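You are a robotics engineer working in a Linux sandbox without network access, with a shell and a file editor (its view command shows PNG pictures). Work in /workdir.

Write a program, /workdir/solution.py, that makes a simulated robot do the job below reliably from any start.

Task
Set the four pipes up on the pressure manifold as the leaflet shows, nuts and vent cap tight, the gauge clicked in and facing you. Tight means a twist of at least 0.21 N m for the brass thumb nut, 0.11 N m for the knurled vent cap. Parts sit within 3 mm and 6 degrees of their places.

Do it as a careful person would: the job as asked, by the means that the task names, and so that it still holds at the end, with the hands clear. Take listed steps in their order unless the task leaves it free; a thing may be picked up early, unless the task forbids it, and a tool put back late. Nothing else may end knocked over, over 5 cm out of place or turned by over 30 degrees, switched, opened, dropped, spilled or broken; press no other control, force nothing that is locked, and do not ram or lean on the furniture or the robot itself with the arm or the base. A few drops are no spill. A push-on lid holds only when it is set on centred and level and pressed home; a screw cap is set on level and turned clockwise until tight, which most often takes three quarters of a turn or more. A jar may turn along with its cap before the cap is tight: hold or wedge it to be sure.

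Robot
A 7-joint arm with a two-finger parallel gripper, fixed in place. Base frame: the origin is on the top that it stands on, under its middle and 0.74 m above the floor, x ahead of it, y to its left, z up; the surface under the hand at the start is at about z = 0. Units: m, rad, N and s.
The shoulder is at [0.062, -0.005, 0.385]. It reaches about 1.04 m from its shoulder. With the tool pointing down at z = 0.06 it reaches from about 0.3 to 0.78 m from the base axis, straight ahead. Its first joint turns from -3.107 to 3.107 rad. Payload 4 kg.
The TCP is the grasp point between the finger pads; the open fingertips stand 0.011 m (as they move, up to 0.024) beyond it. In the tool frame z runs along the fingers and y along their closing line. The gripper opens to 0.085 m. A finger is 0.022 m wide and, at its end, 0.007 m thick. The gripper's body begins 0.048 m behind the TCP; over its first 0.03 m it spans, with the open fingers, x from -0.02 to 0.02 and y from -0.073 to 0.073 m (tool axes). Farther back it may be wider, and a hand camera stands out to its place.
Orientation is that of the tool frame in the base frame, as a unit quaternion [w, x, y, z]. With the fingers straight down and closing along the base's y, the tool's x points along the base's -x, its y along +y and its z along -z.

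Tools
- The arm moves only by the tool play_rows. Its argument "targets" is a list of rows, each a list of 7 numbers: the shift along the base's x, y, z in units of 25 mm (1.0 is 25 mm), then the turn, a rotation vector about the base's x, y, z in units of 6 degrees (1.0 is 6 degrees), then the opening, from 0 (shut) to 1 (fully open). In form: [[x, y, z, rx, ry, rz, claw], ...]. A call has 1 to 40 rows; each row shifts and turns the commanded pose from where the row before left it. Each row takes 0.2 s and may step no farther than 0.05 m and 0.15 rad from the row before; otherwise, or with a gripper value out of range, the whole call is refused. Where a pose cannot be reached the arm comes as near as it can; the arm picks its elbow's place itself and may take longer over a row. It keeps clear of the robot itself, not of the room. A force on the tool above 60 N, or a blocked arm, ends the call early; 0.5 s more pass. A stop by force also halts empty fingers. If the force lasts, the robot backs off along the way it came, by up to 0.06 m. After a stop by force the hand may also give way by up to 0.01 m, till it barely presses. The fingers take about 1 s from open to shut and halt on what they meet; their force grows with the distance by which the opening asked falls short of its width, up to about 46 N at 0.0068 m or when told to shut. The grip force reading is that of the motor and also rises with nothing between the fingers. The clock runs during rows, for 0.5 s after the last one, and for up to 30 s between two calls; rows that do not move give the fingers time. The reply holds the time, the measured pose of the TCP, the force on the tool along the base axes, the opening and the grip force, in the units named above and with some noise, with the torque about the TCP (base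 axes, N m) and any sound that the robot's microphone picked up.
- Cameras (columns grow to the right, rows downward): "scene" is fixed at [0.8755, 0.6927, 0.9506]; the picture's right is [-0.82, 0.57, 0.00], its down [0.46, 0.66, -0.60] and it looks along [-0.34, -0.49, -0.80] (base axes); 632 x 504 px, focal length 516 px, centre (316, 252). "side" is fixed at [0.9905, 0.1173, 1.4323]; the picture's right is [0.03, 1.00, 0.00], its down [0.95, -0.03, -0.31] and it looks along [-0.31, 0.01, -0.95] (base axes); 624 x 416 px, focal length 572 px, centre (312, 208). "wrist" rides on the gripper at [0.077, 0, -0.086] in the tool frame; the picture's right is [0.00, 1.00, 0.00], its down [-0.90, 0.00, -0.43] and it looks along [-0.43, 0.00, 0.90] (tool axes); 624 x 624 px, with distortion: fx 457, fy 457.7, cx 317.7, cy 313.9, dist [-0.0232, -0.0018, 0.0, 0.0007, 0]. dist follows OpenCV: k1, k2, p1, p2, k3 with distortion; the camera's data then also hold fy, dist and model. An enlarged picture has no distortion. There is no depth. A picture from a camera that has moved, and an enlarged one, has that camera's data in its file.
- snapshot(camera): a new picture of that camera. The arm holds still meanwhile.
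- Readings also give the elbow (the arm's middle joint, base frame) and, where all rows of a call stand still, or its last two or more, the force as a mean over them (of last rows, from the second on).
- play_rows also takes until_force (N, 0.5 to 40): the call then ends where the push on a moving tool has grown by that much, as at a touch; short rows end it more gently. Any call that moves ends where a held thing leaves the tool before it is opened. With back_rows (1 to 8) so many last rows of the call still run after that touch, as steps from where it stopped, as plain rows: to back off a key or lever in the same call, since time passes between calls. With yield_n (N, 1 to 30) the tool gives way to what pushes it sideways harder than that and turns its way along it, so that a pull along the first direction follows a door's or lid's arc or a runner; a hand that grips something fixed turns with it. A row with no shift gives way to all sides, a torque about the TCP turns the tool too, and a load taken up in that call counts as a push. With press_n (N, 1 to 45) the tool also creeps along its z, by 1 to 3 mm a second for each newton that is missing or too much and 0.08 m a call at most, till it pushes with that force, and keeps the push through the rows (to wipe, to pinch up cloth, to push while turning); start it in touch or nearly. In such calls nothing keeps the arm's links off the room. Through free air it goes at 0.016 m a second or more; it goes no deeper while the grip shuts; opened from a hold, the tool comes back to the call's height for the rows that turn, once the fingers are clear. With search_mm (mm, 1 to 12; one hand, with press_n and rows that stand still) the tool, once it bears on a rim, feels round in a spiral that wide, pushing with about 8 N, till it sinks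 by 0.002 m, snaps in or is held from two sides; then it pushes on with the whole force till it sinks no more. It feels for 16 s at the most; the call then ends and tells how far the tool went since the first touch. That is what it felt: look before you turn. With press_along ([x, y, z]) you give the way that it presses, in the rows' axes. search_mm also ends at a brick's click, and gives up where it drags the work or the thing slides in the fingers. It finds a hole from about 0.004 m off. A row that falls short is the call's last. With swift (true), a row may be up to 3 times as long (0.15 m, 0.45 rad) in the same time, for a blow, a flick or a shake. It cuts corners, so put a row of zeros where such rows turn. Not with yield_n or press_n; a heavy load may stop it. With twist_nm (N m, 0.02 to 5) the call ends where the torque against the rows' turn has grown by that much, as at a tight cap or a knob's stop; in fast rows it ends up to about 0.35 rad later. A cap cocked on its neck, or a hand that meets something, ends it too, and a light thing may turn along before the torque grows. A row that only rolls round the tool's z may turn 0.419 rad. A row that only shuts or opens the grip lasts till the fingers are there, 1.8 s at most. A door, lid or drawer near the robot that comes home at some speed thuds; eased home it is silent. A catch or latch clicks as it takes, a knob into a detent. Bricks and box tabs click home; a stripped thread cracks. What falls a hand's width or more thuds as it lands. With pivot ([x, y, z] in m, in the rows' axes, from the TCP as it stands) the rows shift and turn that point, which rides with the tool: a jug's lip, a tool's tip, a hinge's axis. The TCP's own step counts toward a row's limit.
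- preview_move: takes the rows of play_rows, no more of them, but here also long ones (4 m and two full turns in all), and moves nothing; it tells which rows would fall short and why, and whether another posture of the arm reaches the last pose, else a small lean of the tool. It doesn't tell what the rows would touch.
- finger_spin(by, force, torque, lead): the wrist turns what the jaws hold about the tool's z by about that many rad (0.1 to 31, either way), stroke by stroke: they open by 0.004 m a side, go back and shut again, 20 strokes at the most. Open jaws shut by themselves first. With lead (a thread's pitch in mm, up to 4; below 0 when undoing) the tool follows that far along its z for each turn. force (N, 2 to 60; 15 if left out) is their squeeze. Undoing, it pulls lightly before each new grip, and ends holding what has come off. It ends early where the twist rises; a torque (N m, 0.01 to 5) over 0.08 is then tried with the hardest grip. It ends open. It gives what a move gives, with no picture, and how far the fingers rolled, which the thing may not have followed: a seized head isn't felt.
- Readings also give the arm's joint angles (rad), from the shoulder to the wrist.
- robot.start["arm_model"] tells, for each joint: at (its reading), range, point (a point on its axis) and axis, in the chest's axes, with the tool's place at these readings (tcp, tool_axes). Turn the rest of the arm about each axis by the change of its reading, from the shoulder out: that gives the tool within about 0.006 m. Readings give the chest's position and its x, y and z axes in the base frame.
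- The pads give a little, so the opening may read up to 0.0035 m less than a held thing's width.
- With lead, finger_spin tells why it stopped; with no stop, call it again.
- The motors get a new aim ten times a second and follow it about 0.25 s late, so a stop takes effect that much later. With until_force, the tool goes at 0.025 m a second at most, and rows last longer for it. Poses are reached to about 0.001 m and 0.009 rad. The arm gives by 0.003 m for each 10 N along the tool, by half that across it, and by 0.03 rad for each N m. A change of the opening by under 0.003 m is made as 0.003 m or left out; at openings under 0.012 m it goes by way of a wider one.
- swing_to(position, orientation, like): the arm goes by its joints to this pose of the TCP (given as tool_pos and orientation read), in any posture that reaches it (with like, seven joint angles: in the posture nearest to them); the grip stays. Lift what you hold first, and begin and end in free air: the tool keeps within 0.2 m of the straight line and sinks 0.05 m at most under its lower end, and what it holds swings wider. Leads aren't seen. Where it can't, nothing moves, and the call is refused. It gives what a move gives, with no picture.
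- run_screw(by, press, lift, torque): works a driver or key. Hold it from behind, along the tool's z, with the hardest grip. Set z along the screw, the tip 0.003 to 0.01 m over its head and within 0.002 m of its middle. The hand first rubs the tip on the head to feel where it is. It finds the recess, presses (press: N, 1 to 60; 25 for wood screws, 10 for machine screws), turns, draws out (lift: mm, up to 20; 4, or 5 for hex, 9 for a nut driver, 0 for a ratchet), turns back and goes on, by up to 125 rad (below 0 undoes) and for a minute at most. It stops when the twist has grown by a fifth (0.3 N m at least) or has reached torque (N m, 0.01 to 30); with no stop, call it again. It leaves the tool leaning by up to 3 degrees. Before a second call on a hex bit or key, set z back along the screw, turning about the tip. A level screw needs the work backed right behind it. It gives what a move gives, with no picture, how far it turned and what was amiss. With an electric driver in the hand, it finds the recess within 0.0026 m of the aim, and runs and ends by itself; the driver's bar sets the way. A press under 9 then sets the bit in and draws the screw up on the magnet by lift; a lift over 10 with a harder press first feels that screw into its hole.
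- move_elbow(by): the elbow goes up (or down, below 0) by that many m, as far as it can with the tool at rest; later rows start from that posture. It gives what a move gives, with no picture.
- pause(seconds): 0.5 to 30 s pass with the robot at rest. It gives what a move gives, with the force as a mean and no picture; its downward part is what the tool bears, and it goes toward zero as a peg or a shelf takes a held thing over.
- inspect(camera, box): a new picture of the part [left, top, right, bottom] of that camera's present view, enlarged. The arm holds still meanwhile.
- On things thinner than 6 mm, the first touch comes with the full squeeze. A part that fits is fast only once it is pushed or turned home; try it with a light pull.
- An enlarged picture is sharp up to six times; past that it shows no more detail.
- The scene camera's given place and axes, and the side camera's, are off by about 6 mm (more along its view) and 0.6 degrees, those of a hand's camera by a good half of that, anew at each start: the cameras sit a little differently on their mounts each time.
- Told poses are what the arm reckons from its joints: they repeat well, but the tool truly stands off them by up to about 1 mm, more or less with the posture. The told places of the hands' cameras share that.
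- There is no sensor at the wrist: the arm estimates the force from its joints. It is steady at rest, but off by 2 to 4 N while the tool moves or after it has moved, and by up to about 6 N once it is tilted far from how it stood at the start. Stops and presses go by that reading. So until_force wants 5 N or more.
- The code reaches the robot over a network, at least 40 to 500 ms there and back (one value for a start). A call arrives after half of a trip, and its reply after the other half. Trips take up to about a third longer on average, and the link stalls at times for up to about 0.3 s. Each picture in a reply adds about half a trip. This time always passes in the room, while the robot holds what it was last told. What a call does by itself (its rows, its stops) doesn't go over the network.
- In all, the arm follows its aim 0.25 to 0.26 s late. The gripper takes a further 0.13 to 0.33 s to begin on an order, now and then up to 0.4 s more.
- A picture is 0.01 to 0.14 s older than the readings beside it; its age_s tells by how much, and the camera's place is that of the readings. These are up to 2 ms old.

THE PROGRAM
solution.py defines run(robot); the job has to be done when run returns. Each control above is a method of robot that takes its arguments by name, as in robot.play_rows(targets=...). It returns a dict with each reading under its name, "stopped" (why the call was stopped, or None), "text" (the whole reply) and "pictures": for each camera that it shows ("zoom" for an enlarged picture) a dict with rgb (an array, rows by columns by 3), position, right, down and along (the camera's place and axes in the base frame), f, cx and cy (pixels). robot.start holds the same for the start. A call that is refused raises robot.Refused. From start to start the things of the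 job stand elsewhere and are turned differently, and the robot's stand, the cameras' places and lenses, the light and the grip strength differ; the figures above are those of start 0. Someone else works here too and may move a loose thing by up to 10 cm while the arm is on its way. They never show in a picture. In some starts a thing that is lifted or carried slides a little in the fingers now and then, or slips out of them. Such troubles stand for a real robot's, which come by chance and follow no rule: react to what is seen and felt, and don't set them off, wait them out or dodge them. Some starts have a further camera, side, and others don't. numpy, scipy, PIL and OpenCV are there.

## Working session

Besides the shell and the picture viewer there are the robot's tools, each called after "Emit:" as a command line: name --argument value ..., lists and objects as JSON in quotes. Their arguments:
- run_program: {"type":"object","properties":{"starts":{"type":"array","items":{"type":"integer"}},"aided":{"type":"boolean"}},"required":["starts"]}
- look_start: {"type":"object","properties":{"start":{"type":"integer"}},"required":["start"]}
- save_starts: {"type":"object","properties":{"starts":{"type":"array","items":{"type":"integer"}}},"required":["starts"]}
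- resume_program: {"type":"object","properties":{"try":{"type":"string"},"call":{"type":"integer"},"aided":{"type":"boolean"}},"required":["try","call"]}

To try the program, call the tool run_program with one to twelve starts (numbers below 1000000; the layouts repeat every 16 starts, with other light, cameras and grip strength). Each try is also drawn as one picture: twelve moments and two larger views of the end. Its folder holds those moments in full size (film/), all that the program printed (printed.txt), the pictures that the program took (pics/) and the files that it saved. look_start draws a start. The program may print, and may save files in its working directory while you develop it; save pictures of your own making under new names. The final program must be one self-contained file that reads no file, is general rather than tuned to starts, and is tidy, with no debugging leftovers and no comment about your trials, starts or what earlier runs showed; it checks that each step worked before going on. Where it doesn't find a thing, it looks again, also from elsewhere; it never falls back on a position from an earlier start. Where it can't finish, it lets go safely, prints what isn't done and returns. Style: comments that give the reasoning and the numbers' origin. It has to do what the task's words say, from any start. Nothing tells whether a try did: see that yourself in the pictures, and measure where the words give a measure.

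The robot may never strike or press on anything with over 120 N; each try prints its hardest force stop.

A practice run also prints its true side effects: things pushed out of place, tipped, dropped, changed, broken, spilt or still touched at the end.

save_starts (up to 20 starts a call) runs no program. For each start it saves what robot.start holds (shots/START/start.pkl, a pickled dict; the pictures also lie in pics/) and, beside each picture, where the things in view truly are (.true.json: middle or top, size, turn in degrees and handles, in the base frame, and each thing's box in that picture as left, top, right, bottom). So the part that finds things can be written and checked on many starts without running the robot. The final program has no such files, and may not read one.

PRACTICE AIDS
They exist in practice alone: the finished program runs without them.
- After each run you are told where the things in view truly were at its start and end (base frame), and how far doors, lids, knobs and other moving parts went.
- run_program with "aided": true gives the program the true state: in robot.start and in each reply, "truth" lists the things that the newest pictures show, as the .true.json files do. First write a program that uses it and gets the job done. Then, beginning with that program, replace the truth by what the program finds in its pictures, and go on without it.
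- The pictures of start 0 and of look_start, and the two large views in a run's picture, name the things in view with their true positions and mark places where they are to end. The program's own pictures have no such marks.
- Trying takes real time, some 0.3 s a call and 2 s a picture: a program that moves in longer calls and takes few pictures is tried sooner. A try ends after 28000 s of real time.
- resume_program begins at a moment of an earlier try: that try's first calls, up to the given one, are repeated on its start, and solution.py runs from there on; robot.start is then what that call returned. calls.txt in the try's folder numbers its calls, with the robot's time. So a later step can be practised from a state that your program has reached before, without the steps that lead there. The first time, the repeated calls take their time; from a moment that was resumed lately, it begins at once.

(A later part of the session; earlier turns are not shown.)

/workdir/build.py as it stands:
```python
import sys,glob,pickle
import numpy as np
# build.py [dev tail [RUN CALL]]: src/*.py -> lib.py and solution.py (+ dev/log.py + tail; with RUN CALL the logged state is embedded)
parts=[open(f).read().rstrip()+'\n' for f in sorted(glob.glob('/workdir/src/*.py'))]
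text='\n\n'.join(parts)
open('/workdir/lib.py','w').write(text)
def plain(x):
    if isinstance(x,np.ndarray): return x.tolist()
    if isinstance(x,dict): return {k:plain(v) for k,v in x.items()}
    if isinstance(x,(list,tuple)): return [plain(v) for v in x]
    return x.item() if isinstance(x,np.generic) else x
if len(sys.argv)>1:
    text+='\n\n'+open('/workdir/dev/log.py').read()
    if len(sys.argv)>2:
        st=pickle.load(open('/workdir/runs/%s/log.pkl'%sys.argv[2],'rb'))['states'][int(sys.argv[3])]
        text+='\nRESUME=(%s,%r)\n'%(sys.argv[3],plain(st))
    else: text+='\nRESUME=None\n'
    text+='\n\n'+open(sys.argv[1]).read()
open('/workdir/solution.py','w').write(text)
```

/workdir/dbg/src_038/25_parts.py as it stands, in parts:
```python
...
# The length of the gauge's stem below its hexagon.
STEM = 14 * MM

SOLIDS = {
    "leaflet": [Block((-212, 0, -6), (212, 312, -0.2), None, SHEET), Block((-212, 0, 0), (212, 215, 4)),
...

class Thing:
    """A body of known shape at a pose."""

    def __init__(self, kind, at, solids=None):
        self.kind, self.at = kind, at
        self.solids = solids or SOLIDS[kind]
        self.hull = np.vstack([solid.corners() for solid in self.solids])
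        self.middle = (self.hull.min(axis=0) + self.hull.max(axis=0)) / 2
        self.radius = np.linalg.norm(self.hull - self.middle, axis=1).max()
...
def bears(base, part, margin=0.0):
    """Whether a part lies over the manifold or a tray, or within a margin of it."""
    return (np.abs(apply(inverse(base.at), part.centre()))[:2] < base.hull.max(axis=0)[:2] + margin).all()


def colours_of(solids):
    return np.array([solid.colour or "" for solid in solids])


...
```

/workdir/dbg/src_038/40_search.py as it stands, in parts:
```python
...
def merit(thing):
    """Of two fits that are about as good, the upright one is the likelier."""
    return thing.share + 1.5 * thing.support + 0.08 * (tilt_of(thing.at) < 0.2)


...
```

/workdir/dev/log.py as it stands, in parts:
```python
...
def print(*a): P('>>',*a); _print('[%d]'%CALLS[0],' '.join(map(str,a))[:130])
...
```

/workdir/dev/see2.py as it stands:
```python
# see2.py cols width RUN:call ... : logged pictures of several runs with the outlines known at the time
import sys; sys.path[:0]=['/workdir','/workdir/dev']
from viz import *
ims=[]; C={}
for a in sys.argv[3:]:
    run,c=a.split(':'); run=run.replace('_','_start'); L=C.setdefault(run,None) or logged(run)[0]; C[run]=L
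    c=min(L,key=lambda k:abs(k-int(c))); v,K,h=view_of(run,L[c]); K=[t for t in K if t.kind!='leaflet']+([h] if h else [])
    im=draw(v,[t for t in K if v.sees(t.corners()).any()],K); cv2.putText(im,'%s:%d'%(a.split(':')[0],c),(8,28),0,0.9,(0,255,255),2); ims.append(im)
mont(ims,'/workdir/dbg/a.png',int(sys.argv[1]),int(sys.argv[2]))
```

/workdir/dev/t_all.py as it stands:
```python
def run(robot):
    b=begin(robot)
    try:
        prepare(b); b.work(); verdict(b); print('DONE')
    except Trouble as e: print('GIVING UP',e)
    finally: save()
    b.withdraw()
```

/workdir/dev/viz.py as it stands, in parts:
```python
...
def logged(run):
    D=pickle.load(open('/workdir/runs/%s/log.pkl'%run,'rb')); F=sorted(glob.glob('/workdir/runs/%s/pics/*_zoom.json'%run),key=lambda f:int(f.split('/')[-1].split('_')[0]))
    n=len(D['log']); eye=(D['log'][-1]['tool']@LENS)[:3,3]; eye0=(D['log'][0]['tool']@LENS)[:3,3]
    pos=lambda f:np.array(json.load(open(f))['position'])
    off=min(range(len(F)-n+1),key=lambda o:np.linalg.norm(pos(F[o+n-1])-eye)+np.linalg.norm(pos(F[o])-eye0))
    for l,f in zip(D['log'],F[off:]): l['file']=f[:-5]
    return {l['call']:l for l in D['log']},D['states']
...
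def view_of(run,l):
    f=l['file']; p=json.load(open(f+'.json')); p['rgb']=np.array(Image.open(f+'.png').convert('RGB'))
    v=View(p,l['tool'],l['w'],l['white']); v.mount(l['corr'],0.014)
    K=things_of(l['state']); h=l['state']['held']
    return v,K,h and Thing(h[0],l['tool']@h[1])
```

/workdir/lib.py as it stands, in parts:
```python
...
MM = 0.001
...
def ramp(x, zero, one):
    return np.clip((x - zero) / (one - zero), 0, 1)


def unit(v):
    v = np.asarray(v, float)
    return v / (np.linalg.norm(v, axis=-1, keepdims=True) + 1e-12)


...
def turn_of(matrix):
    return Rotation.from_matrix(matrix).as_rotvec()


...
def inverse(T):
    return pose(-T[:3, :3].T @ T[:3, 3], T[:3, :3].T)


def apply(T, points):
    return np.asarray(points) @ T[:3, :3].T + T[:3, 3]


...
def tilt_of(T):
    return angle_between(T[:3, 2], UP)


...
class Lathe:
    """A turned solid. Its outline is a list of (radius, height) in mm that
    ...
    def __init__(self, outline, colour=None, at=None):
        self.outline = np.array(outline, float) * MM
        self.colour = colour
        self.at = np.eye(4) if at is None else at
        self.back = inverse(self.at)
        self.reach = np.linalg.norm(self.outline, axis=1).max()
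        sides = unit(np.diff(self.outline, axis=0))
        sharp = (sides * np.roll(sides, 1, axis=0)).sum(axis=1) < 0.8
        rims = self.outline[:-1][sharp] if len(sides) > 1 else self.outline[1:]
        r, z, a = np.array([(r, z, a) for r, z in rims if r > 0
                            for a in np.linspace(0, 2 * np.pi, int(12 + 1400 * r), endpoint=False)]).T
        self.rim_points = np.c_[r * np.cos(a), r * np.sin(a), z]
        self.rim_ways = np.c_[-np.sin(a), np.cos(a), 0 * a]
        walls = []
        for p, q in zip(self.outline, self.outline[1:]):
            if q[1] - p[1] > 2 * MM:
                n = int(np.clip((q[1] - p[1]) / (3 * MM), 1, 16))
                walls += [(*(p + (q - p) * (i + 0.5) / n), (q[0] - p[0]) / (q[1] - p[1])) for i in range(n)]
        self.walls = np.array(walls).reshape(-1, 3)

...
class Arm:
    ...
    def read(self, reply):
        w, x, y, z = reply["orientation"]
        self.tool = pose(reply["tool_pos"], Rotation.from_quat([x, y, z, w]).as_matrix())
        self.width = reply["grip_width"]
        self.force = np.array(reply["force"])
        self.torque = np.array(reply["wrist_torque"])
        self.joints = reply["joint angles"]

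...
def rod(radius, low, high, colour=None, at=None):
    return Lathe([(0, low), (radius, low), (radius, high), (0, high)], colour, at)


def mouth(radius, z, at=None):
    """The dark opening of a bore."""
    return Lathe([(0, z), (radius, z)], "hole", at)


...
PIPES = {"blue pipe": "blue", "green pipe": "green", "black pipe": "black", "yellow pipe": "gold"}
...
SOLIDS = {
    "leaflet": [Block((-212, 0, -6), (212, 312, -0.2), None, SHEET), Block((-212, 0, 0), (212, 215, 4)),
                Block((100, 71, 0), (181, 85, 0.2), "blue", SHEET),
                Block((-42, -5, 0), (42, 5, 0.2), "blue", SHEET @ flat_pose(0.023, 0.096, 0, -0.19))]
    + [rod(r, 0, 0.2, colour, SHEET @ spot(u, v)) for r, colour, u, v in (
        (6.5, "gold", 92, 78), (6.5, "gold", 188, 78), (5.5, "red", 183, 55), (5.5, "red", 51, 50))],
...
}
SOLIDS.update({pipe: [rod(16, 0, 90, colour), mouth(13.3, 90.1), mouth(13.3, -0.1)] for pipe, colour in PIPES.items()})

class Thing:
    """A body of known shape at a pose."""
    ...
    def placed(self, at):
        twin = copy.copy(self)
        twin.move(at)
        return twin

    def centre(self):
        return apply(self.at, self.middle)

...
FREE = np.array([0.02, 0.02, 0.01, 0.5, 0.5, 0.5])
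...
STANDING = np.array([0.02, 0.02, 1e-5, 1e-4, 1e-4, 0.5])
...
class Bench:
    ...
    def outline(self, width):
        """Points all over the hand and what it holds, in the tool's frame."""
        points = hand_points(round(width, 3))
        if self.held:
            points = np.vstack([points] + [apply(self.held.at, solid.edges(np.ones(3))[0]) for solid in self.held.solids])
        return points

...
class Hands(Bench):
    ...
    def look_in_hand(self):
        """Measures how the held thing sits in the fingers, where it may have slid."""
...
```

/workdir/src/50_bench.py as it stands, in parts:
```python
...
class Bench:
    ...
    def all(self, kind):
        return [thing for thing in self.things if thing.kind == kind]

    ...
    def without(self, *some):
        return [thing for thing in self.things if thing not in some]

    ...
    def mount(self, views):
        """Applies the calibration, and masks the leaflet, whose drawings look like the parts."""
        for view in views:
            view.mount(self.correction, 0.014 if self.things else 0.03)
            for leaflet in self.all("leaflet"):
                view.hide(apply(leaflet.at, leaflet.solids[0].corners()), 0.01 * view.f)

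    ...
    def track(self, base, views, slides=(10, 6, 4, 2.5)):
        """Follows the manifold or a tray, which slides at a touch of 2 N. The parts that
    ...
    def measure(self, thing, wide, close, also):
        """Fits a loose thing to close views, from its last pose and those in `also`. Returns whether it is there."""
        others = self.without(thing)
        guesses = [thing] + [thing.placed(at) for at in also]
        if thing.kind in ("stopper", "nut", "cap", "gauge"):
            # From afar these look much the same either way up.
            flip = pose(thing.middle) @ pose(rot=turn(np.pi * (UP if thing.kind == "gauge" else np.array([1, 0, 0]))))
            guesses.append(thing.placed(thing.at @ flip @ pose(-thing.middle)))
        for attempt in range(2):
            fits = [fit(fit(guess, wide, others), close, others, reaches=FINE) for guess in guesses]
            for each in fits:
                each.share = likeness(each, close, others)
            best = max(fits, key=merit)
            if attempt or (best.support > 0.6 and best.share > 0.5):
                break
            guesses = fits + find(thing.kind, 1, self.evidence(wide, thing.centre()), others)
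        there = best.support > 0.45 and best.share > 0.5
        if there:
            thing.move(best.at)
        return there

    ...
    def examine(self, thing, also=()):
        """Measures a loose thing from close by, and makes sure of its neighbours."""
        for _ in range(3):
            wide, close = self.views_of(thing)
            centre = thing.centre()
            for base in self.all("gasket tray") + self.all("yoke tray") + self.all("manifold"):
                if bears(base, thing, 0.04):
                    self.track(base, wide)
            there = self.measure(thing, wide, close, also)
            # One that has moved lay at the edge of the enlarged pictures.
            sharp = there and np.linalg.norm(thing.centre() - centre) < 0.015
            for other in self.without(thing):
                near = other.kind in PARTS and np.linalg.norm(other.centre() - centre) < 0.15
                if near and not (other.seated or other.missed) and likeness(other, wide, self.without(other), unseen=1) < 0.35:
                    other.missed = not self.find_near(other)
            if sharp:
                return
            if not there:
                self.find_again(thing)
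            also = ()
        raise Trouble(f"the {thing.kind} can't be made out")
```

View /workdir/dbg/a.png

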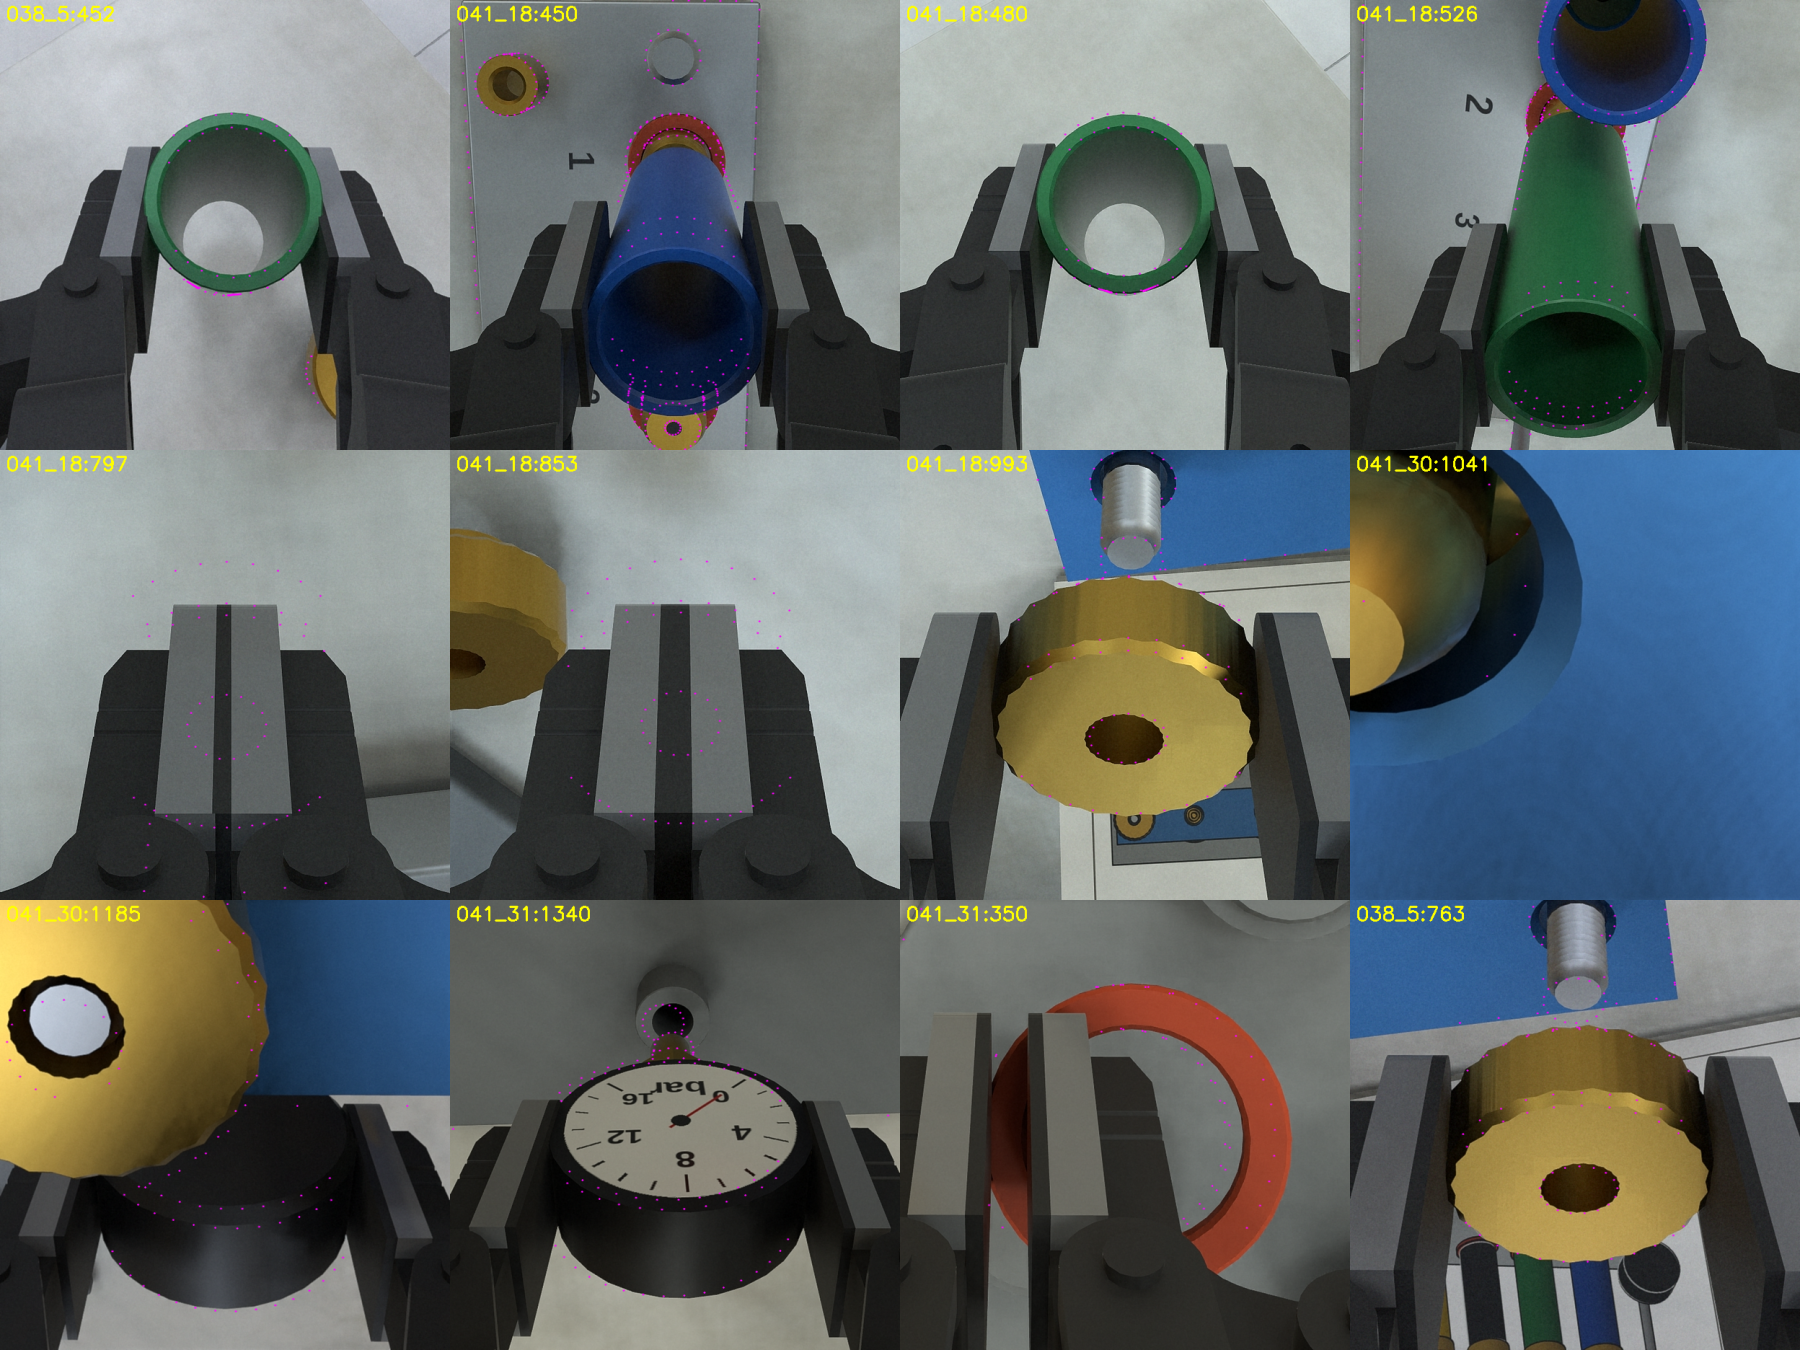

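```bash
cd /workdir && cp -r src dbg/src_041 && cat src/40_search.py | sed -n 95,190p; cat > dev/inhand.py <<'E'
# inhand.py KIND RUN... : replays look_in_hand on the logged pictures
import sys,re; sys.path[:0]=['/workdir','/workdir/dev']
from viz import *
import lib
class A: pass
for run in sys.argv[2:]:
    L,S=logged(run)
    for line in open('/workdir/runs/%s/dev.txt'%run):
        m=re.match(r'\[(\d+) .*in hand (.*) w .*moved (\[.*?\]) (\[.*?\]) sup (\S+)',line)
        if not m or sys.argv[1] not in m[2] or int(m[1]) not in L: continue
        l=L[int(m[1])]; v,K,h=view_of(run,l)
        b=Hands.__new__(Hands); b.arm=A(); b.arm.tool=l['tool']; b.arm.width=l['w']; b.things=K; b.held=Thing(h.kind,np.array(l['state']['held'][1])); b.snap=lambda *a:v; b.grips=lambda t:True
        a=b.held.placed(b.held.at)
        try: b.look_in_hand()
        except Trouble as e: print(run,m[1],e); continue
        sight=np.degrees(np.arccos(abs(unit(h.centre()-v.eye)@h.at[:3,2])))
        print(run,m[1],m[2],'sight %.0f old'%sight,m[3],m[4],m[5],'new',np.round((b.held.centre()-a.centre())*1e3,1).tolist(),np.round(np.degrees(turn_of(b.held.at[:3,:3]@a.at[:3,:3].T)),1).tolist(),'%.2f'%b.held.support,flush=True)
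E
python - <<'E'
import re
p='/workdir/src/10_geom.py'; s=open(p).read()
s=s.replace("if len(sides) > 1 else self.outline[1:]","if len(sides) > 1 else self.outline"); open(p,'w').write(s)
p='/workdir/src/25_parts.py'; s=open(p).read()
s=s.replace('''SOLIDS.update({pipe: [rod(16, 0, 90, colour), mouth(13.3, 90.1), mouth(13.3, -0.1)] for pipe, colour in PIPES.items()})''','''# Seen end on, only the far opening of its bore tells how a pipe leans.
SOLIDS.update({pipe: [Lathe([(13.3, 0), (16, 0), (16, 90), (13.3, 90), (13.3, 0)], colour), Lathe([(12.8, 89.4), (12.8, 0.6)], "hole")]
               for pipe, colour in PIPES.items()})''')
open(p,'w').write(s)
E
python build.py dev/t_all.py; python dev/see2.py 3 620 038_5:452 041_18:480 041_19:556 041_19:551 041_18:450 041_18:526
```

```text
        main = min(volumes, key=lambda colour: colour not in HUES)
        tinted = [np.argwhere(layer > 0.45 * 255) for layer in np.moveaxis(volumes[main], 2, 0)]
        strides = np.array(volumes[main].strides) // volumes[main].itemsize
        pool = []
        for k, (_, parts) in enumerate(ways):
            # Only places that put one of two inner voxels on its colour are worth a test.
            inner = parts[main][0][parts[main][1] > 0]
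            bases = np.unique(np.concatenate([(tinted[z] - (x, y)) @ strides[:2]
                                              for x, y, z in inner[[len(inner) // 5, -len(inner) // 3]]]))
            scores = sum(volumes[colour].ravel()[bases + offset] * weight for colour, (voxels, weights) in parts.items()
                         for offset, weight in zip(voxels @ strides, weights)) / (255 * len(parts))
            cells = np.c_[bases // strides[0], bases % strides[0] // strides[1]] - margin
            pool.append(np.c_[scores, np.full(len(bases), k), self.low + CELL * cells][scores > 0.25])
        pool = np.vstack(pool)
        pool, found = pool[np.argsort(-pool[:, 0])], []
        while len(pool) and len(found) < spots:
            near = np.hypot(*(pool[:, 2:] - pool[0, 2:]).T) < max(0.02, 0.6 * ways[0][0].radius)
            chosen = []
            for _, k, x, y in pool[near][np.sort(np.unique(pool[near, 1], return_index=True)[1])]:
                thing = ways[int(k)][0]
                if len(chosen) < tries and all(differs(kind, thing.at, other.at) for other in chosen):
                    chosen.append(thing.placed(shifted(thing.at, (x, y, 0))))
            found.append(chosen)
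            pool = pool[~near]
        return found


def differs(kind, a, b):
    """Whether two poses are turned so differently that one fit won't serve for both."""
    axis = 0 if kind in OBLONG else 2
    angle = angle_between(a[:3, axis], b[:3, axis])
    return min(angle, np.pi - angle if kind in (*PIPES, "yoke") else np.pi) > np.radians(35 if axis else 15)


def best_views(views, thing, count=6):
    """The views that show most of a thing's colours, and from nearest."""
    points = apply(thing.at, np.vstack([solid.corners()[::3] for solid in thing.solids if solid.colour in thing.colours]))
    merits = [view.sees(points).mean() / np.linalg.norm(view.eye - points.mean(axis=0)) for view in views]
    return [views[k] for k in np.argsort(merits)[::-1][:count] if merits[k] > 0.3]


def freedom(kind):
    return STANDING if kind in ("leaflet", "manifold", "gasket tray", "yoke tray") else FREE


def merit(thing):
    """Of two fits that are about as good, the upright one is the likelier."""
    return thing.share + 1.5 * thing.support + 0.08 * (tilt_of(thing.at) < 0.2)


def find(kind, count, evidence, others, sure=0.6):
    """Up to `count` things of the kind, beside the others that are known."""
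    candidates = []
    for guesses in evidence.guesses(kind, 2 * count + 6, 2 if kind in ("leaflet", "manifold", "yoke") else 5, others) if count else ():
        views = best_views(evidence.views, guesses[0])
        if len(views) < 2 or all(likeness(guess, views, others) < 0.1 for guess in guesses[:5 if kind == "gauge" else 2]):
            continue
        if kind == "yoke":
            # Its long sides hardly tell where along them it lies.
            guesses = [guess.placed(guess.at @ spot(x)) for guess in guesses[:1] for x in range(-40, 41, 10)]
        fits = [fit(guess, views, others, freedom(kind)) for guess in guesses]
        candidates += [(thing, views) for thing in fits if -4 * MM < thing.corners()[:, 2].min() < 0.03]
    found = []
    while candidates and len(found) < count:
        for thing, views in candidates:
            thing.share = likeness(thing, views, others + found)
        best = max((thing for thing, _ in candidates), key=merit)
        if best.share < sure:
            break
        found.append(best)
        candidates = [c for c in candidates if np.linalg.norm(c[0].centre() - found[-1].centre()) > 0.02]
    return found


def find_tray(kind, row, offset, views, others):
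    """A tray, from the pose of the row of parts that lies `offset` along its y."""
    fits = []
    for yaw in heading(row[:3, 0]) + np.radians([0, 180, -10, 10, 170, 190]):
        guess = Thing(kind, flat_pose(*row[:2, 3], 0, yaw) @ spot(0, -offset))
        some = best_views(views, guess)
        thing = fit(guess, some, others, STANDING * 3, (25, 15, 8, 4, 2, 1.5))
        fits.append((likeness(thing, some, others) + thing.support - 5 * abs(
            apply(inverse(thing.at), row[:3, 3])[1] - offset * MM), thing))
    return max(fits, key=lambda pair: pair[0])[1]


def read_order(leaflet, views):
    """The pipes in the order in which the leaflet's large drawing shows them."""
    shown = np.zeros((4, 4))
    for k, at in enumerate(DRAWN_PIPES):
        points = apply(leaflet.at @ at, np.outer(np.arange(-9, 10, 3) * MM, (0, 1, 0)))
        for view in best_views(views, leaflet):
            pixels = view.project(points[view.sees(points)])
            shown[k] += [sample(view.colour(colour), pixels).sum() for colour in PIPES.values()]
    order = max(itertools.permutations(range(4)), key=lambda order: np.sqrt(shown[range(4), order]).sum())
    return [list(PIPES)[k] for k in order]
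```

View /workdir/dbg/a.png

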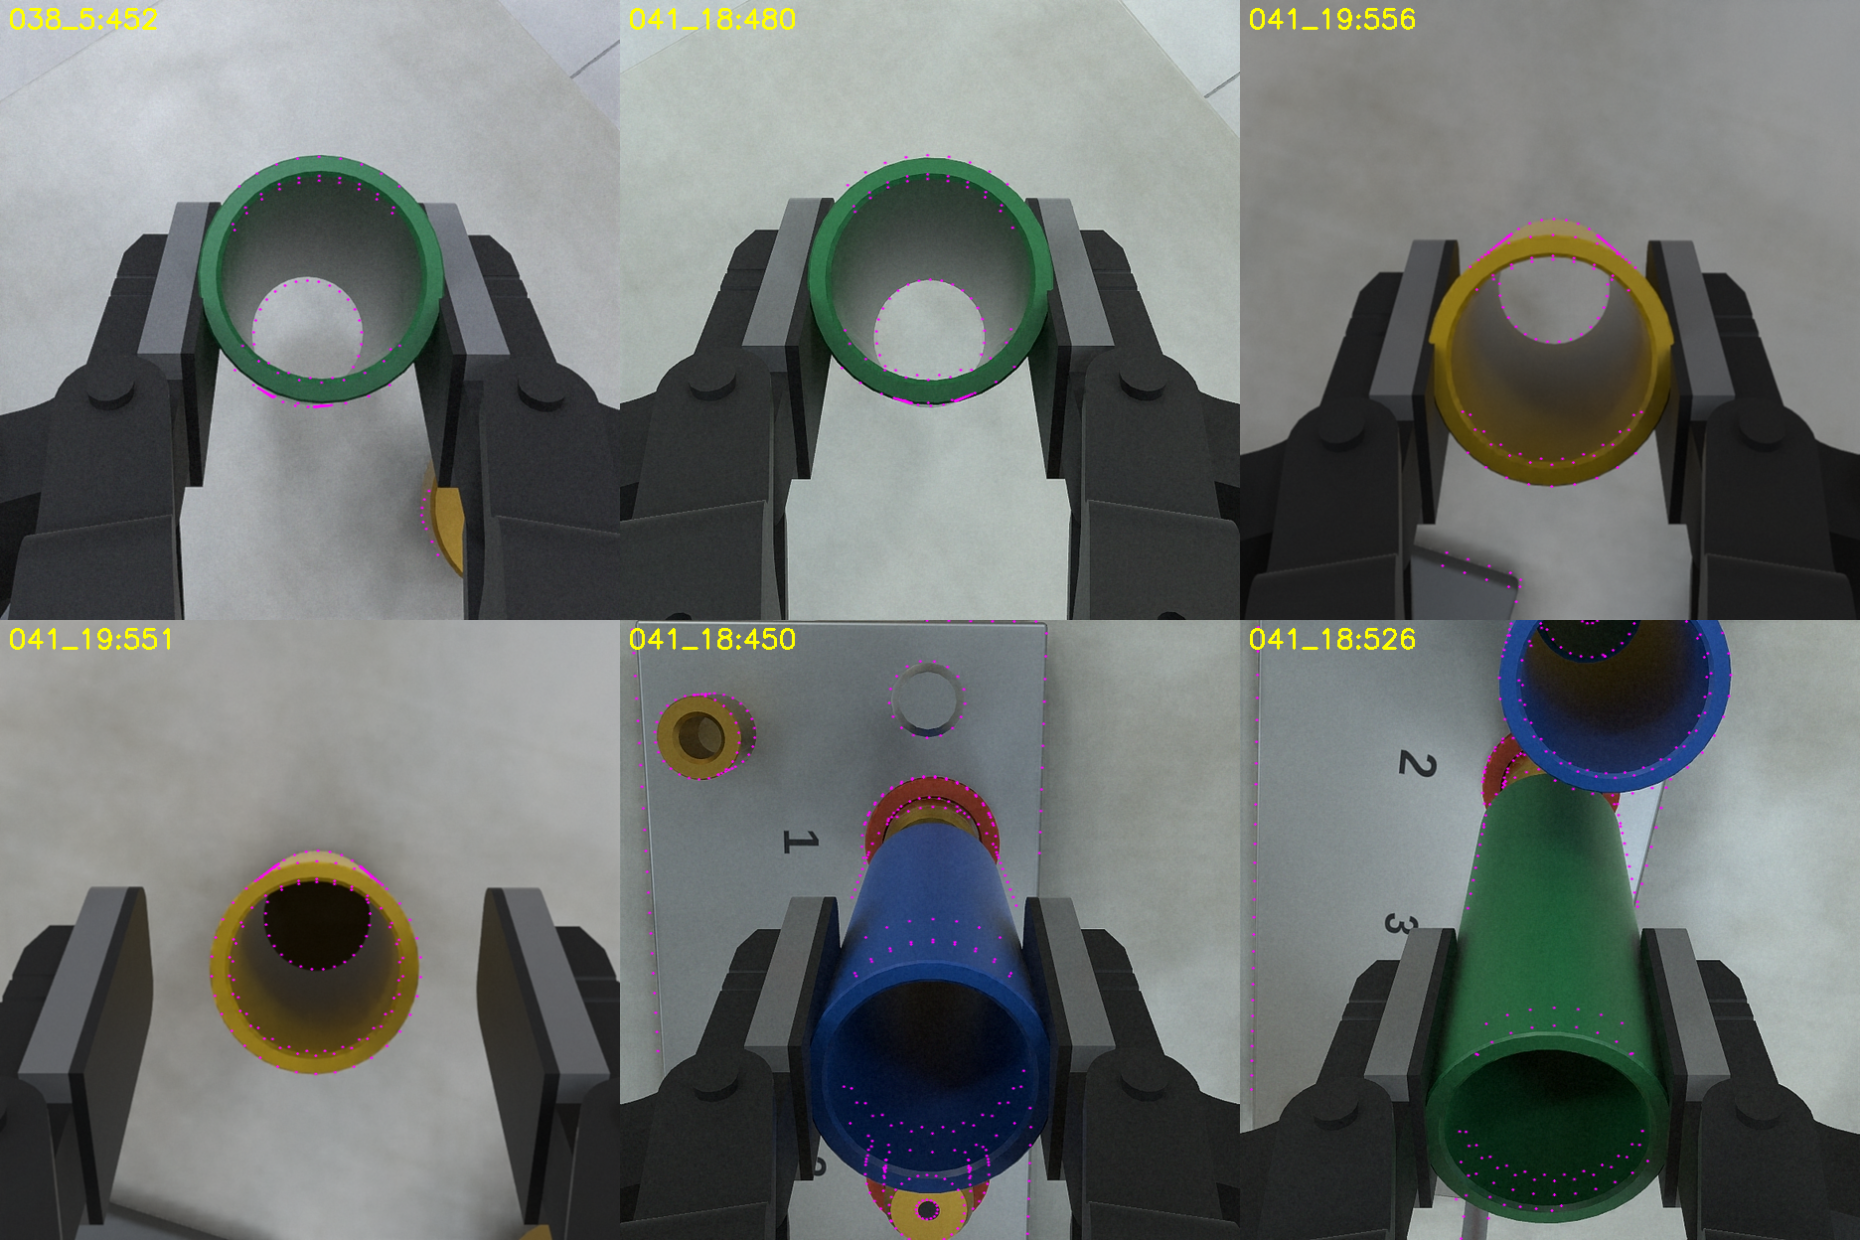

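```bash
cd /workdir && python dev/inhand.py pipe $(ls runs | grep -E "^(038|041)_") > dbg/ih_a.txt; python - <<'E'
p='/workdir/src/25_parts.py'; s=open(p).read()
a=s.index("SOLIDS.update({pipe"); b=s.index("class Thing")
s=s[:a]+'''SOLIDS.update({pipe: [Lathe([(12.8, 1), (13.8, 0), (16, 0), (16, 90), (13.8, 90), (12.8, 89)], colour),
                      Lathe([(12.8, 89), (12.8, 1)], "hole")] for pipe, colour in PIPES.items()})


'''+s[b:]
open(p,'w').write(s)
E
python build.py dev/t_all.py;  python dev/inhand.py pipe $(ls runs | grep -E "^(038|041)_") > dbg/ih_b.txt
cat > dev/ihsum.py <<'E'
import sys,re,numpy as np
for f in sys.argv[1:]:
    R=[]
    for l in open(f):
        m=re.search(r'sight (\d+) old (\[.*?\]) (\[.*?\]) (\S+) new (\[.*?\]) (\[.*?\]) (\S+)',l)
        if m:
            r=[float(m[1]),*eval(m[2]),*eval(m[3]),float(m[4]),*eval(m[5]),*eval(m[6]),float(m[7])]; R.append(r)
            if max(map(abs,r[8:11]))>2.5 or abs(r[12])>3 or r[14]<0.55 or abs(r[5])>3: print('  ',l.strip())
    R=np.array(R); ok=(np.abs(R[:,1:4]).max(1)<2.5)&(np.abs(R[:,8:11]).max(1)<2.5)
    print(f,len(R),'old mean',R[ok,1:8].mean(0).round(2),'sd',R[ok,1:8].std(0).round(2),'\n  new',R[ok,8:].mean(0).round(2),R[ok,8:].std(0).round(2))
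E
python dev/ihsum.py dbg/ih_a.txt dbg/ih_b.txt
```

```text
   038_start5 452 green pipe sight 6 old [8.9, 0.1, 5.6] [0.0, 13.3, 0.0] 0.58 new [0.7, 0.1, 0.2] [0.1, 0.4, 0.1] 0.56
   038_start5 457 green pipe sight 3 old [-0.4, 0.5, 0.5] [0.1, 0.3, 0.1] 0.73 new [-8.0, 0.2, -5.9] [0.1, -13.0, 0.1] 0.59
   041_start18 450 blue pipe sight 18 old [-3.6, -0.1, -2.7] [-0.1, 1.0, -0.0] 0.78 new [-2.9, -0.1, -3.6] [-0.1, 0.5, -0.0] 0.74
   041_start18 480 green pipe sight 6 old [5.1, 0.2, 7.6] [0.0, 11.8, 0.0] 0.78 new [0.3, 0.1, -0.5] [0.3, -0.0, 0.3] 0.58
   041_start18 485 green pipe sight 2 old [0.2, -0.3, -0.8] [-0.1, 0.2, -0.0] 0.75 new [0.4, -0.2, -1.5] [-0.1, 0.0, -0.1] 0.47
   041_start18 526 green pipe sight 31 old [-0.2, -0.6, -4.4] [-0.0, 0.5, 0.0] 0.75 new [-0.1, -0.6, -4.5] [0.0, 0.4, -0.0] 0.71
   041_start19 556 yellow pipe sight 8 old [-9.2, -0.1, -4.2] [-0.0, -13.0, -0.0] 0.85 new [0.3, 0.2, -0.6] [0.0, -0.3, 0.0] 0.59
dbg/ih_a.txt 152 old mean [ 0.04  0.07 -0.21  0.03 -0.03  0.    0.81] sd [0.42 0.52 0.4  0.23 0.24 0.04 0.05] 
  new [ 0.25  0.05 -0.64  0.   -0.03  0.    0.76] [0.47 0.5  0.58 0.21 0.34 0.05 0.07]
   038_start5 452 green pipe sight 6 old [8.9, 0.1, 5.6] [0.0, 13.3, 0.0] 0.58 new [0.3, 0.1, 0.5] [0.1, 0.4, 0.1] 0.53
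   038_start5 457 green pipe sight 3 old [-0.4, 0.5, 0.5] [0.1, 0.3, 0.1] 0.73 new [-8.6, 0.2, -5.3] [0.1, -12.9, 0.1] 0.58
   041_start18 450 blue pipe sight 18 old [-3.6, -0.1, -2.7] [-0.1, 1.0, -0.0] 0.78 new [-3.5, -0.2, -2.9] [-0.2, 0.9, -0.0] 0.77
   041_start18 480 green pipe sight 6 old [5.1, 0.2, 7.6] [0.0, 11.8, 0.0] 0.78 new [-0.4, 0.0, 0.2] [0.3, 0.1, 0.3] 0.51
   041_start18 485 green pipe sight 2 old [0.2, -0.3, -0.8] [-0.1, 0.2, -0.0] 0.75 new [0.7, -0.3, -1.6] [-0.0, 0.2, -0.0] 0.51
   041_start18 526 green pipe sight 31 old [-0.2, -0.6, -4.4] [-0.0, 0.5, 0.0] 0.75 new [-0.3, -0.7, -4.2] [-0.2, 0.6, 0.0] 0.75
   041_start19 556 yellow pipe sight 8 old [-9.2, -0.1, -4.2] [-0.0, -13.0, -0.0] 0.85 new [-0.2, -0.0, -0.0] [-0.1, -0.2, -0.1] 0.62
   041_start19 561 yellow pipe sight 2 old [0.9, 0.6, -1.0] [0.1, -0.6, 0.1] 0.88 new [9.6, 0.7, 3.9] [0.0, 12.8, 0.0] 0.62
   041_start19 570 yellow pipe sight 2 old [-0.2, 0.0, -0.1] [0.0, -0.3, 0.0] 0.89 new [8.6, 0.1, 4.8] [-0.0, 13.3, -0.0] 0.65
   041_start19 582 yellow pipe sight 2 old [0.3, 0.3, -0.3] [0.1, -0.9, 0.1] 0.91 new [9.1, 0.2, 5.1] [0.2, 13.1, 0.1] 0.59
   041_start19 595 yellow pipe sight 4 old [-0.2, -0.2, -0.2] [-0.0, 0.3, -0.0] 0.89 new [8.4, -0.2, 5.0] [0.1, 13.9, 0.0] 0.62
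   041_start19 608 yellow pipe sight 3 old [0.0, -0.2, -0.2] [-0.0, -0.5, -0.0] 0.89 new [8.6, -0.4, 5.3] [0.2, 13.4, 0.1] 0.58
   041_start19 618 yellow pipe sight 3 old [0.3, 0.1, -0.4] [0.0, 0.1, 0.0] 0.92 new [8.8, -0.1, 5.1] [0.2, 13.9, 0.2] 0.61
dbg/ih_b.txt 152 old mean [ 0.03  0.06 -0.2   0.02 -0.02  0.    0.8 ] sd [0.42 0.53 0.4  0.23 0.22 0.04 0.05] 
  new [-0.4   0.05  0.27  0.01  0.36  0.    0.77] [0.45 0.54 0.48 0.25 0.25 0.04 0.06]
```

```bash
cd /workdir && for v in "12.8 13.5 0.7" "12.7 13.6 0.9"; do set -- $v; python - $1 $2 $3 <<'E'
import sys
r,R,c=map(float,sys.argv[1:])
p='/workdir/src/25_parts.py'; s=open(p).read()
a=s.index("SOLIDS.update({pipe"); b=s.index("class Thing")
s=s[:a]+f'''SOLIDS.update({{pipe: [Lathe([({r}, {c}), ({R}, 0), (16, 0), (16, 90), ({R}, 90), ({r}, {90-c})], colour),
                      Lathe([({r}, {90-c}), ({r}, {c})], "hole")] for pipe, colour in PIPES.items()}})


'''+s[b:]
open(p,'w').write(s)
E
python build.py dev/t_all.py;  python dev/inhand.py pipe $(ls runs | grep -E "^(038|041)_") > dbg/ih_$2.txt; python dev/ihsum.py dbg/ih_$2.txt | grep -v "start19"; done; cat dev/resurvey.py
```

```text
   038_start5 452 green pipe sight 6 old [8.9, 0.1, 5.6] [0.0, 13.3, 0.0] 0.58 new [0.6, 0.1, 0.3] [0.1, 0.4, 0.1] 0.55
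   038_start5 457 green pipe sight 3 old [-0.4, 0.5, 0.5] [0.1, 0.3, 0.1] 0.73 new [-8.2, 0.2, -5.7] [0.1, -13.0, 0.1] 0.57
   041_start18 450 blue pipe sight 18 old [-3.6, -0.1, -2.7] [-0.1, 1.0, -0.0] 0.78 new [-3.4, -0.2, -3.3] [-0.2, 1.0, -0.0] 0.79
   041_start18 480 green pipe sight 6 old [5.1, 0.2, 7.6] [0.0, 11.8, 0.0] 0.78 new [-0.1, 0.0, -0.1] [0.3, 0.0, 0.3] 0.57
   041_start18 485 green pipe sight 2 old [0.2, -0.3, -0.8] [-0.1, 0.2, -0.0] 0.75 new [0.8, -0.3, -1.9] [-0.1, 0.1, -0.0] 0.49
   041_start18 526 green pipe sight 31 old [-0.2, -0.6, -4.4] [-0.0, 0.5, 0.0] 0.75 new [-0.1, -0.6, -4.6] [-0.1, 0.4, 0.0] 0.78
dbg/ih_13.5.txt 152 old mean [ 0.03  0.06 -0.2   0.02 -0.02  0.    0.8 ] sd [0.42 0.53 0.4  0.23 0.22 0.04 0.05] 
  new [ 0.02  0.04 -0.43  0.    0.11  0.    0.8 ] [0.44 0.53 0.46 0.22 0.2  0.04 0.06]
   038_start5 452 green pipe sight 6 old [8.9, 0.1, 5.6] [0.0, 13.3, 0.0] 0.58 new [0.5, 0.1, 0.4] [0.1, 0.5, 0.1] 0.50
   038_start5 457 green pipe sight 3 old [-0.4, 0.5, 0.5] [0.1, 0.3, 0.1] 0.73 new [-8.3, 0.2, -5.5] [0.1, -12.9, 0.1] 0.57
   041_start18 450 blue pipe sight 18 old [-3.6, -0.1, -2.7] [-0.1, 1.0, -0.0] 0.78 new [-2.7, -0.2, -4.0] [-0.2, 0.6, -0.0] 0.74
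   041_start18 480 green pipe sight 6 old [5.1, 0.2, 7.6] [0.0, 11.8, 0.0] 0.78 new [-0.2, 0.1, 0.1] [0.2, 0.1, 0.2] 0.49
   041_start18 485 green pipe sight 2 old [0.2, -0.3, -0.8] [-0.1, 0.2, -0.0] 0.75 new [0.7, -0.3, -1.8] [-0.1, 0.1, -0.0] 0.49
   041_start18 526 green pipe sight 31 old [-0.2, -0.6, -4.4] [-0.0, 0.5, 0.0] 0.75 new [-0.2, -0.7, -4.4] [-0.2, 0.5, 0.0] 0.71
dbg/ih_13.6.txt 152 old mean [ 0.03  0.06 -0.2   0.02 -0.02  0.    0.8 ] sd [0.42 0.53 0.4  0.23 0.22 0.04 0.05] 
  new [-0.17  0.05 -0.08  0.01  0.22  0.    0.76] [0.44 0.54 0.45 0.23 0.23 0.04 0.06]
# offline: the survey's finding on a run's pictures. resurvey.py RUN... [kinds=a,b]
import sys,time,re,resource; sys.path[:0]=['/workdir','/workdir/dev']
from viz import *
import lib
def sweep_views(run):
    L,S=logged(run); c=min(S); K=things_of(S[c]); corr=S[c]['corr']
    ls=[l for k,l in L.items() if k<c]
    sw=[l for l in ls if abs(l['tool'][2,3]-SURVEY_HEIGHT)<0.02 or l['tool'][2,3]>0.37]
    V=[view_of(run,l)[0] for l in ls[:26]]
    for v in V: v.mount(corr,0.014); v.hide(apply(K[1].at,K[1].solids[0].corners()),0.01*v.f)
    return V,K,corr
if __name__=='__main__':
    for run in sys.argv[1:]:
        V,K,corr=sweep_views(run); known=K[:2]; E=Bench.evidence(V); out=''; t0=time.time()
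        for kind,n in PARTS.items():
            f=find(kind,n,E,known,0.5); known=known+f
            out+=' %s %s'%(kind[:3],'/'.join('%.2f'%x.share for x in f)+'!'*(n-len(f)))
        print(run,out,'%.0fs'%(time.time()-t0),flush=True)
```

```bash
cd /workdir && python - <<'E'
p='/workdir/src/25_parts.py'; s=open(p).read()
a=s.index("SOLIDS.update({pipe"); b=s.index("class Thing")
s=s[:a]+'''SOLIDS.update({pipe: [Lathe([(12.8, 0.7), (13.5, 0), (16, 0), (16, 90), (13.5, 90), (12.8, 89.3)], colour),
                      Lathe([(12.8, 89.3), (12.8, 0.7)], "hole")] for pipe, colour in PIPES.items()})


'''+s[b:]
s=s.replace('''def colours_of(solids):''','''def sunk(part, others):
    """How deep a pose puts a part into the table, a tray or the manifold's block."""
    corners = part.corners()
    floor = np.zeros(len(corners))
    for base in others:
        if base.kind in BASES:
            slab = base.solids[0].high
            floor[(np.abs(apply(inverse(base.at), corners))[:, :2] < slab[:2] - 4 * MM).all(axis=1)] = slab[2]
    return (floor - corners[:, 2]).max()


def colours_of(solids):''')
s=s.replace('''STEM = 14 * MM
''','''STEM = 14 * MM
BASES = ("gasket tray", "yoke tray", "manifold")
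''')
open(p,'w').write(s)
p='/workdir/src/40_search.py'; s=open(p).read()
s=s.replace('''return STANDING if kind in ("leaflet", "manifold", "gasket tray", "yoke tray") else FREE''','''return STANDING if kind in ("leaflet", *BASES) else FREE''')
open(p,'w').write(s)
p='/workdir/src/50_bench.py'; s=open(p).read()
s=s.replace('''            best = max(fits, key=merit)
            if attempt''','''            best = max(fits, key=lambda each: merit(each) - 0.5 * ramp(sunk(each, others), 2 * MM, 4 * MM))
            if attempt''')
s=s.replace('''            for base in self.all("gasket tray") + self.all("yoke tray") + self.all("manifold"):
                if bears(base, thing, 0.04):''','''            for base in self.things:
                if base.kind in BASES and bears(base, thing, 0.04):''')
open(p,'w').write(s)
E
python build.py dev/t_all.py
cat > dev/reexamine.py <<'E'
# reexamine.py KIND RUN... : replays measure on the logged pictures
import sys,re; sys.path[:0]=['/workdir','/workdir/dev']
from viz import *
R=[]
for run in sys.argv[2:]:
    L,S=logged(run)
    for line in open('/workdir/runs/%s/dev.txt'%run):
        m=re.match(r'\[(\d+) .*examined (.*?) (\[.*?\]) tilt (\S+) err (\[.*?\]) tilt (\S+)',line)
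        if not m or not any(k in m[2] for k in sys.argv[1].split(',')) or int(m[1]) not in L: continue
        cs=[c for c in L if c<=int(m[1])][-4:]
        if cs[1]-cs[0]!=1 or cs[3]-cs[2]!=1: continue
        V=[view_of(run,L[c])[0] for c in cs]; K=view_of(run,L[cs[-1]])[1]; c=np.array(eval(m[3]))/1e3; true=c-np.array(eval(m[5]))/1e3
        t=min((k for k in K if k.kind==m[2]),key=lambda k:np.linalg.norm(k.centre()-c))
        b=Bench.__new__(Bench); b.things=K; b.correction=L[cs[0]]['corr']; b.mount(V)
        for base in K:
            if base.kind in BASES and bears(base,t,0.04): b.track(base,V[::2])
        r=b.measure(t,V[::2],V[1::2],()); e=(t.centre()-true)*1e3; s=sunk(t,b.without(t))*1e3
        R.append([*eval(m[5]),*e])
        if not r or np.abs(e).max()>1.6 or np.abs(eval(m[5])).max()>1.6 or s>1.5 or abs(np.degrees(tilt_of(t.at))-float(m[4]))>3: print(run,m[1],m[2],r,'old',m[5],m[4],'new',e.round(1).tolist(),'%.1f'%np.degrees(tilt_of(t.at)),'true',m[6],'sunk %.1f'%s,flush=True)
R=np.array(R); ok=np.abs(R).max(1)<3; print(len(R),R[ok].mean(0).round(2),R[ok].std(0).round(2))
E
(python dev/reexamine.py pipe $(ls runs | grep -E "^(038|041)_") > dbg/re_a.txt 2>&1 &) ; python dev/reexamine.py nut,stopper,cap,gauge $(ls runs | grep -E "^(038|041)_") ; cat dbg/re_a.txt
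```

```text
Traceback (most recent call last):
  File "/workdir/dev/reexamine.py", line 16, in <module>
    if base.kind in BASES and bears(base,t,0.04): b.track(base,V[::2])
                                                  ~~~~~~~^^^^^^^^^^^^^
  File "/workdir/lib.py", line 1491, in track
    body, others = base.laden(seated), self.without(base, *seated) + ([self.in_hand()] if self.held else [])
                                                                                          ^^^^^^^^^
AttributeError: 'Bench' object has no attribute 'held'Traceback (most recent call last):
  File "/workdir/dev/reexamine.py", line 16, in <module>
    if base.kind in BASES and bears(base,t,0.04): b.track(base,V[::2])
                                                  ~~~~~~~^^^^^^^^^^^^^
  File "/workdir/lib.py", line 1491, in track
    body, others = base.laden(seated), self.without(base, *seated) + ([self.in_hand()] if self.held else [])
                                                                                          ^^^^^^^^^
AttributeError: 'Bench' object has no attribute 'held'
```

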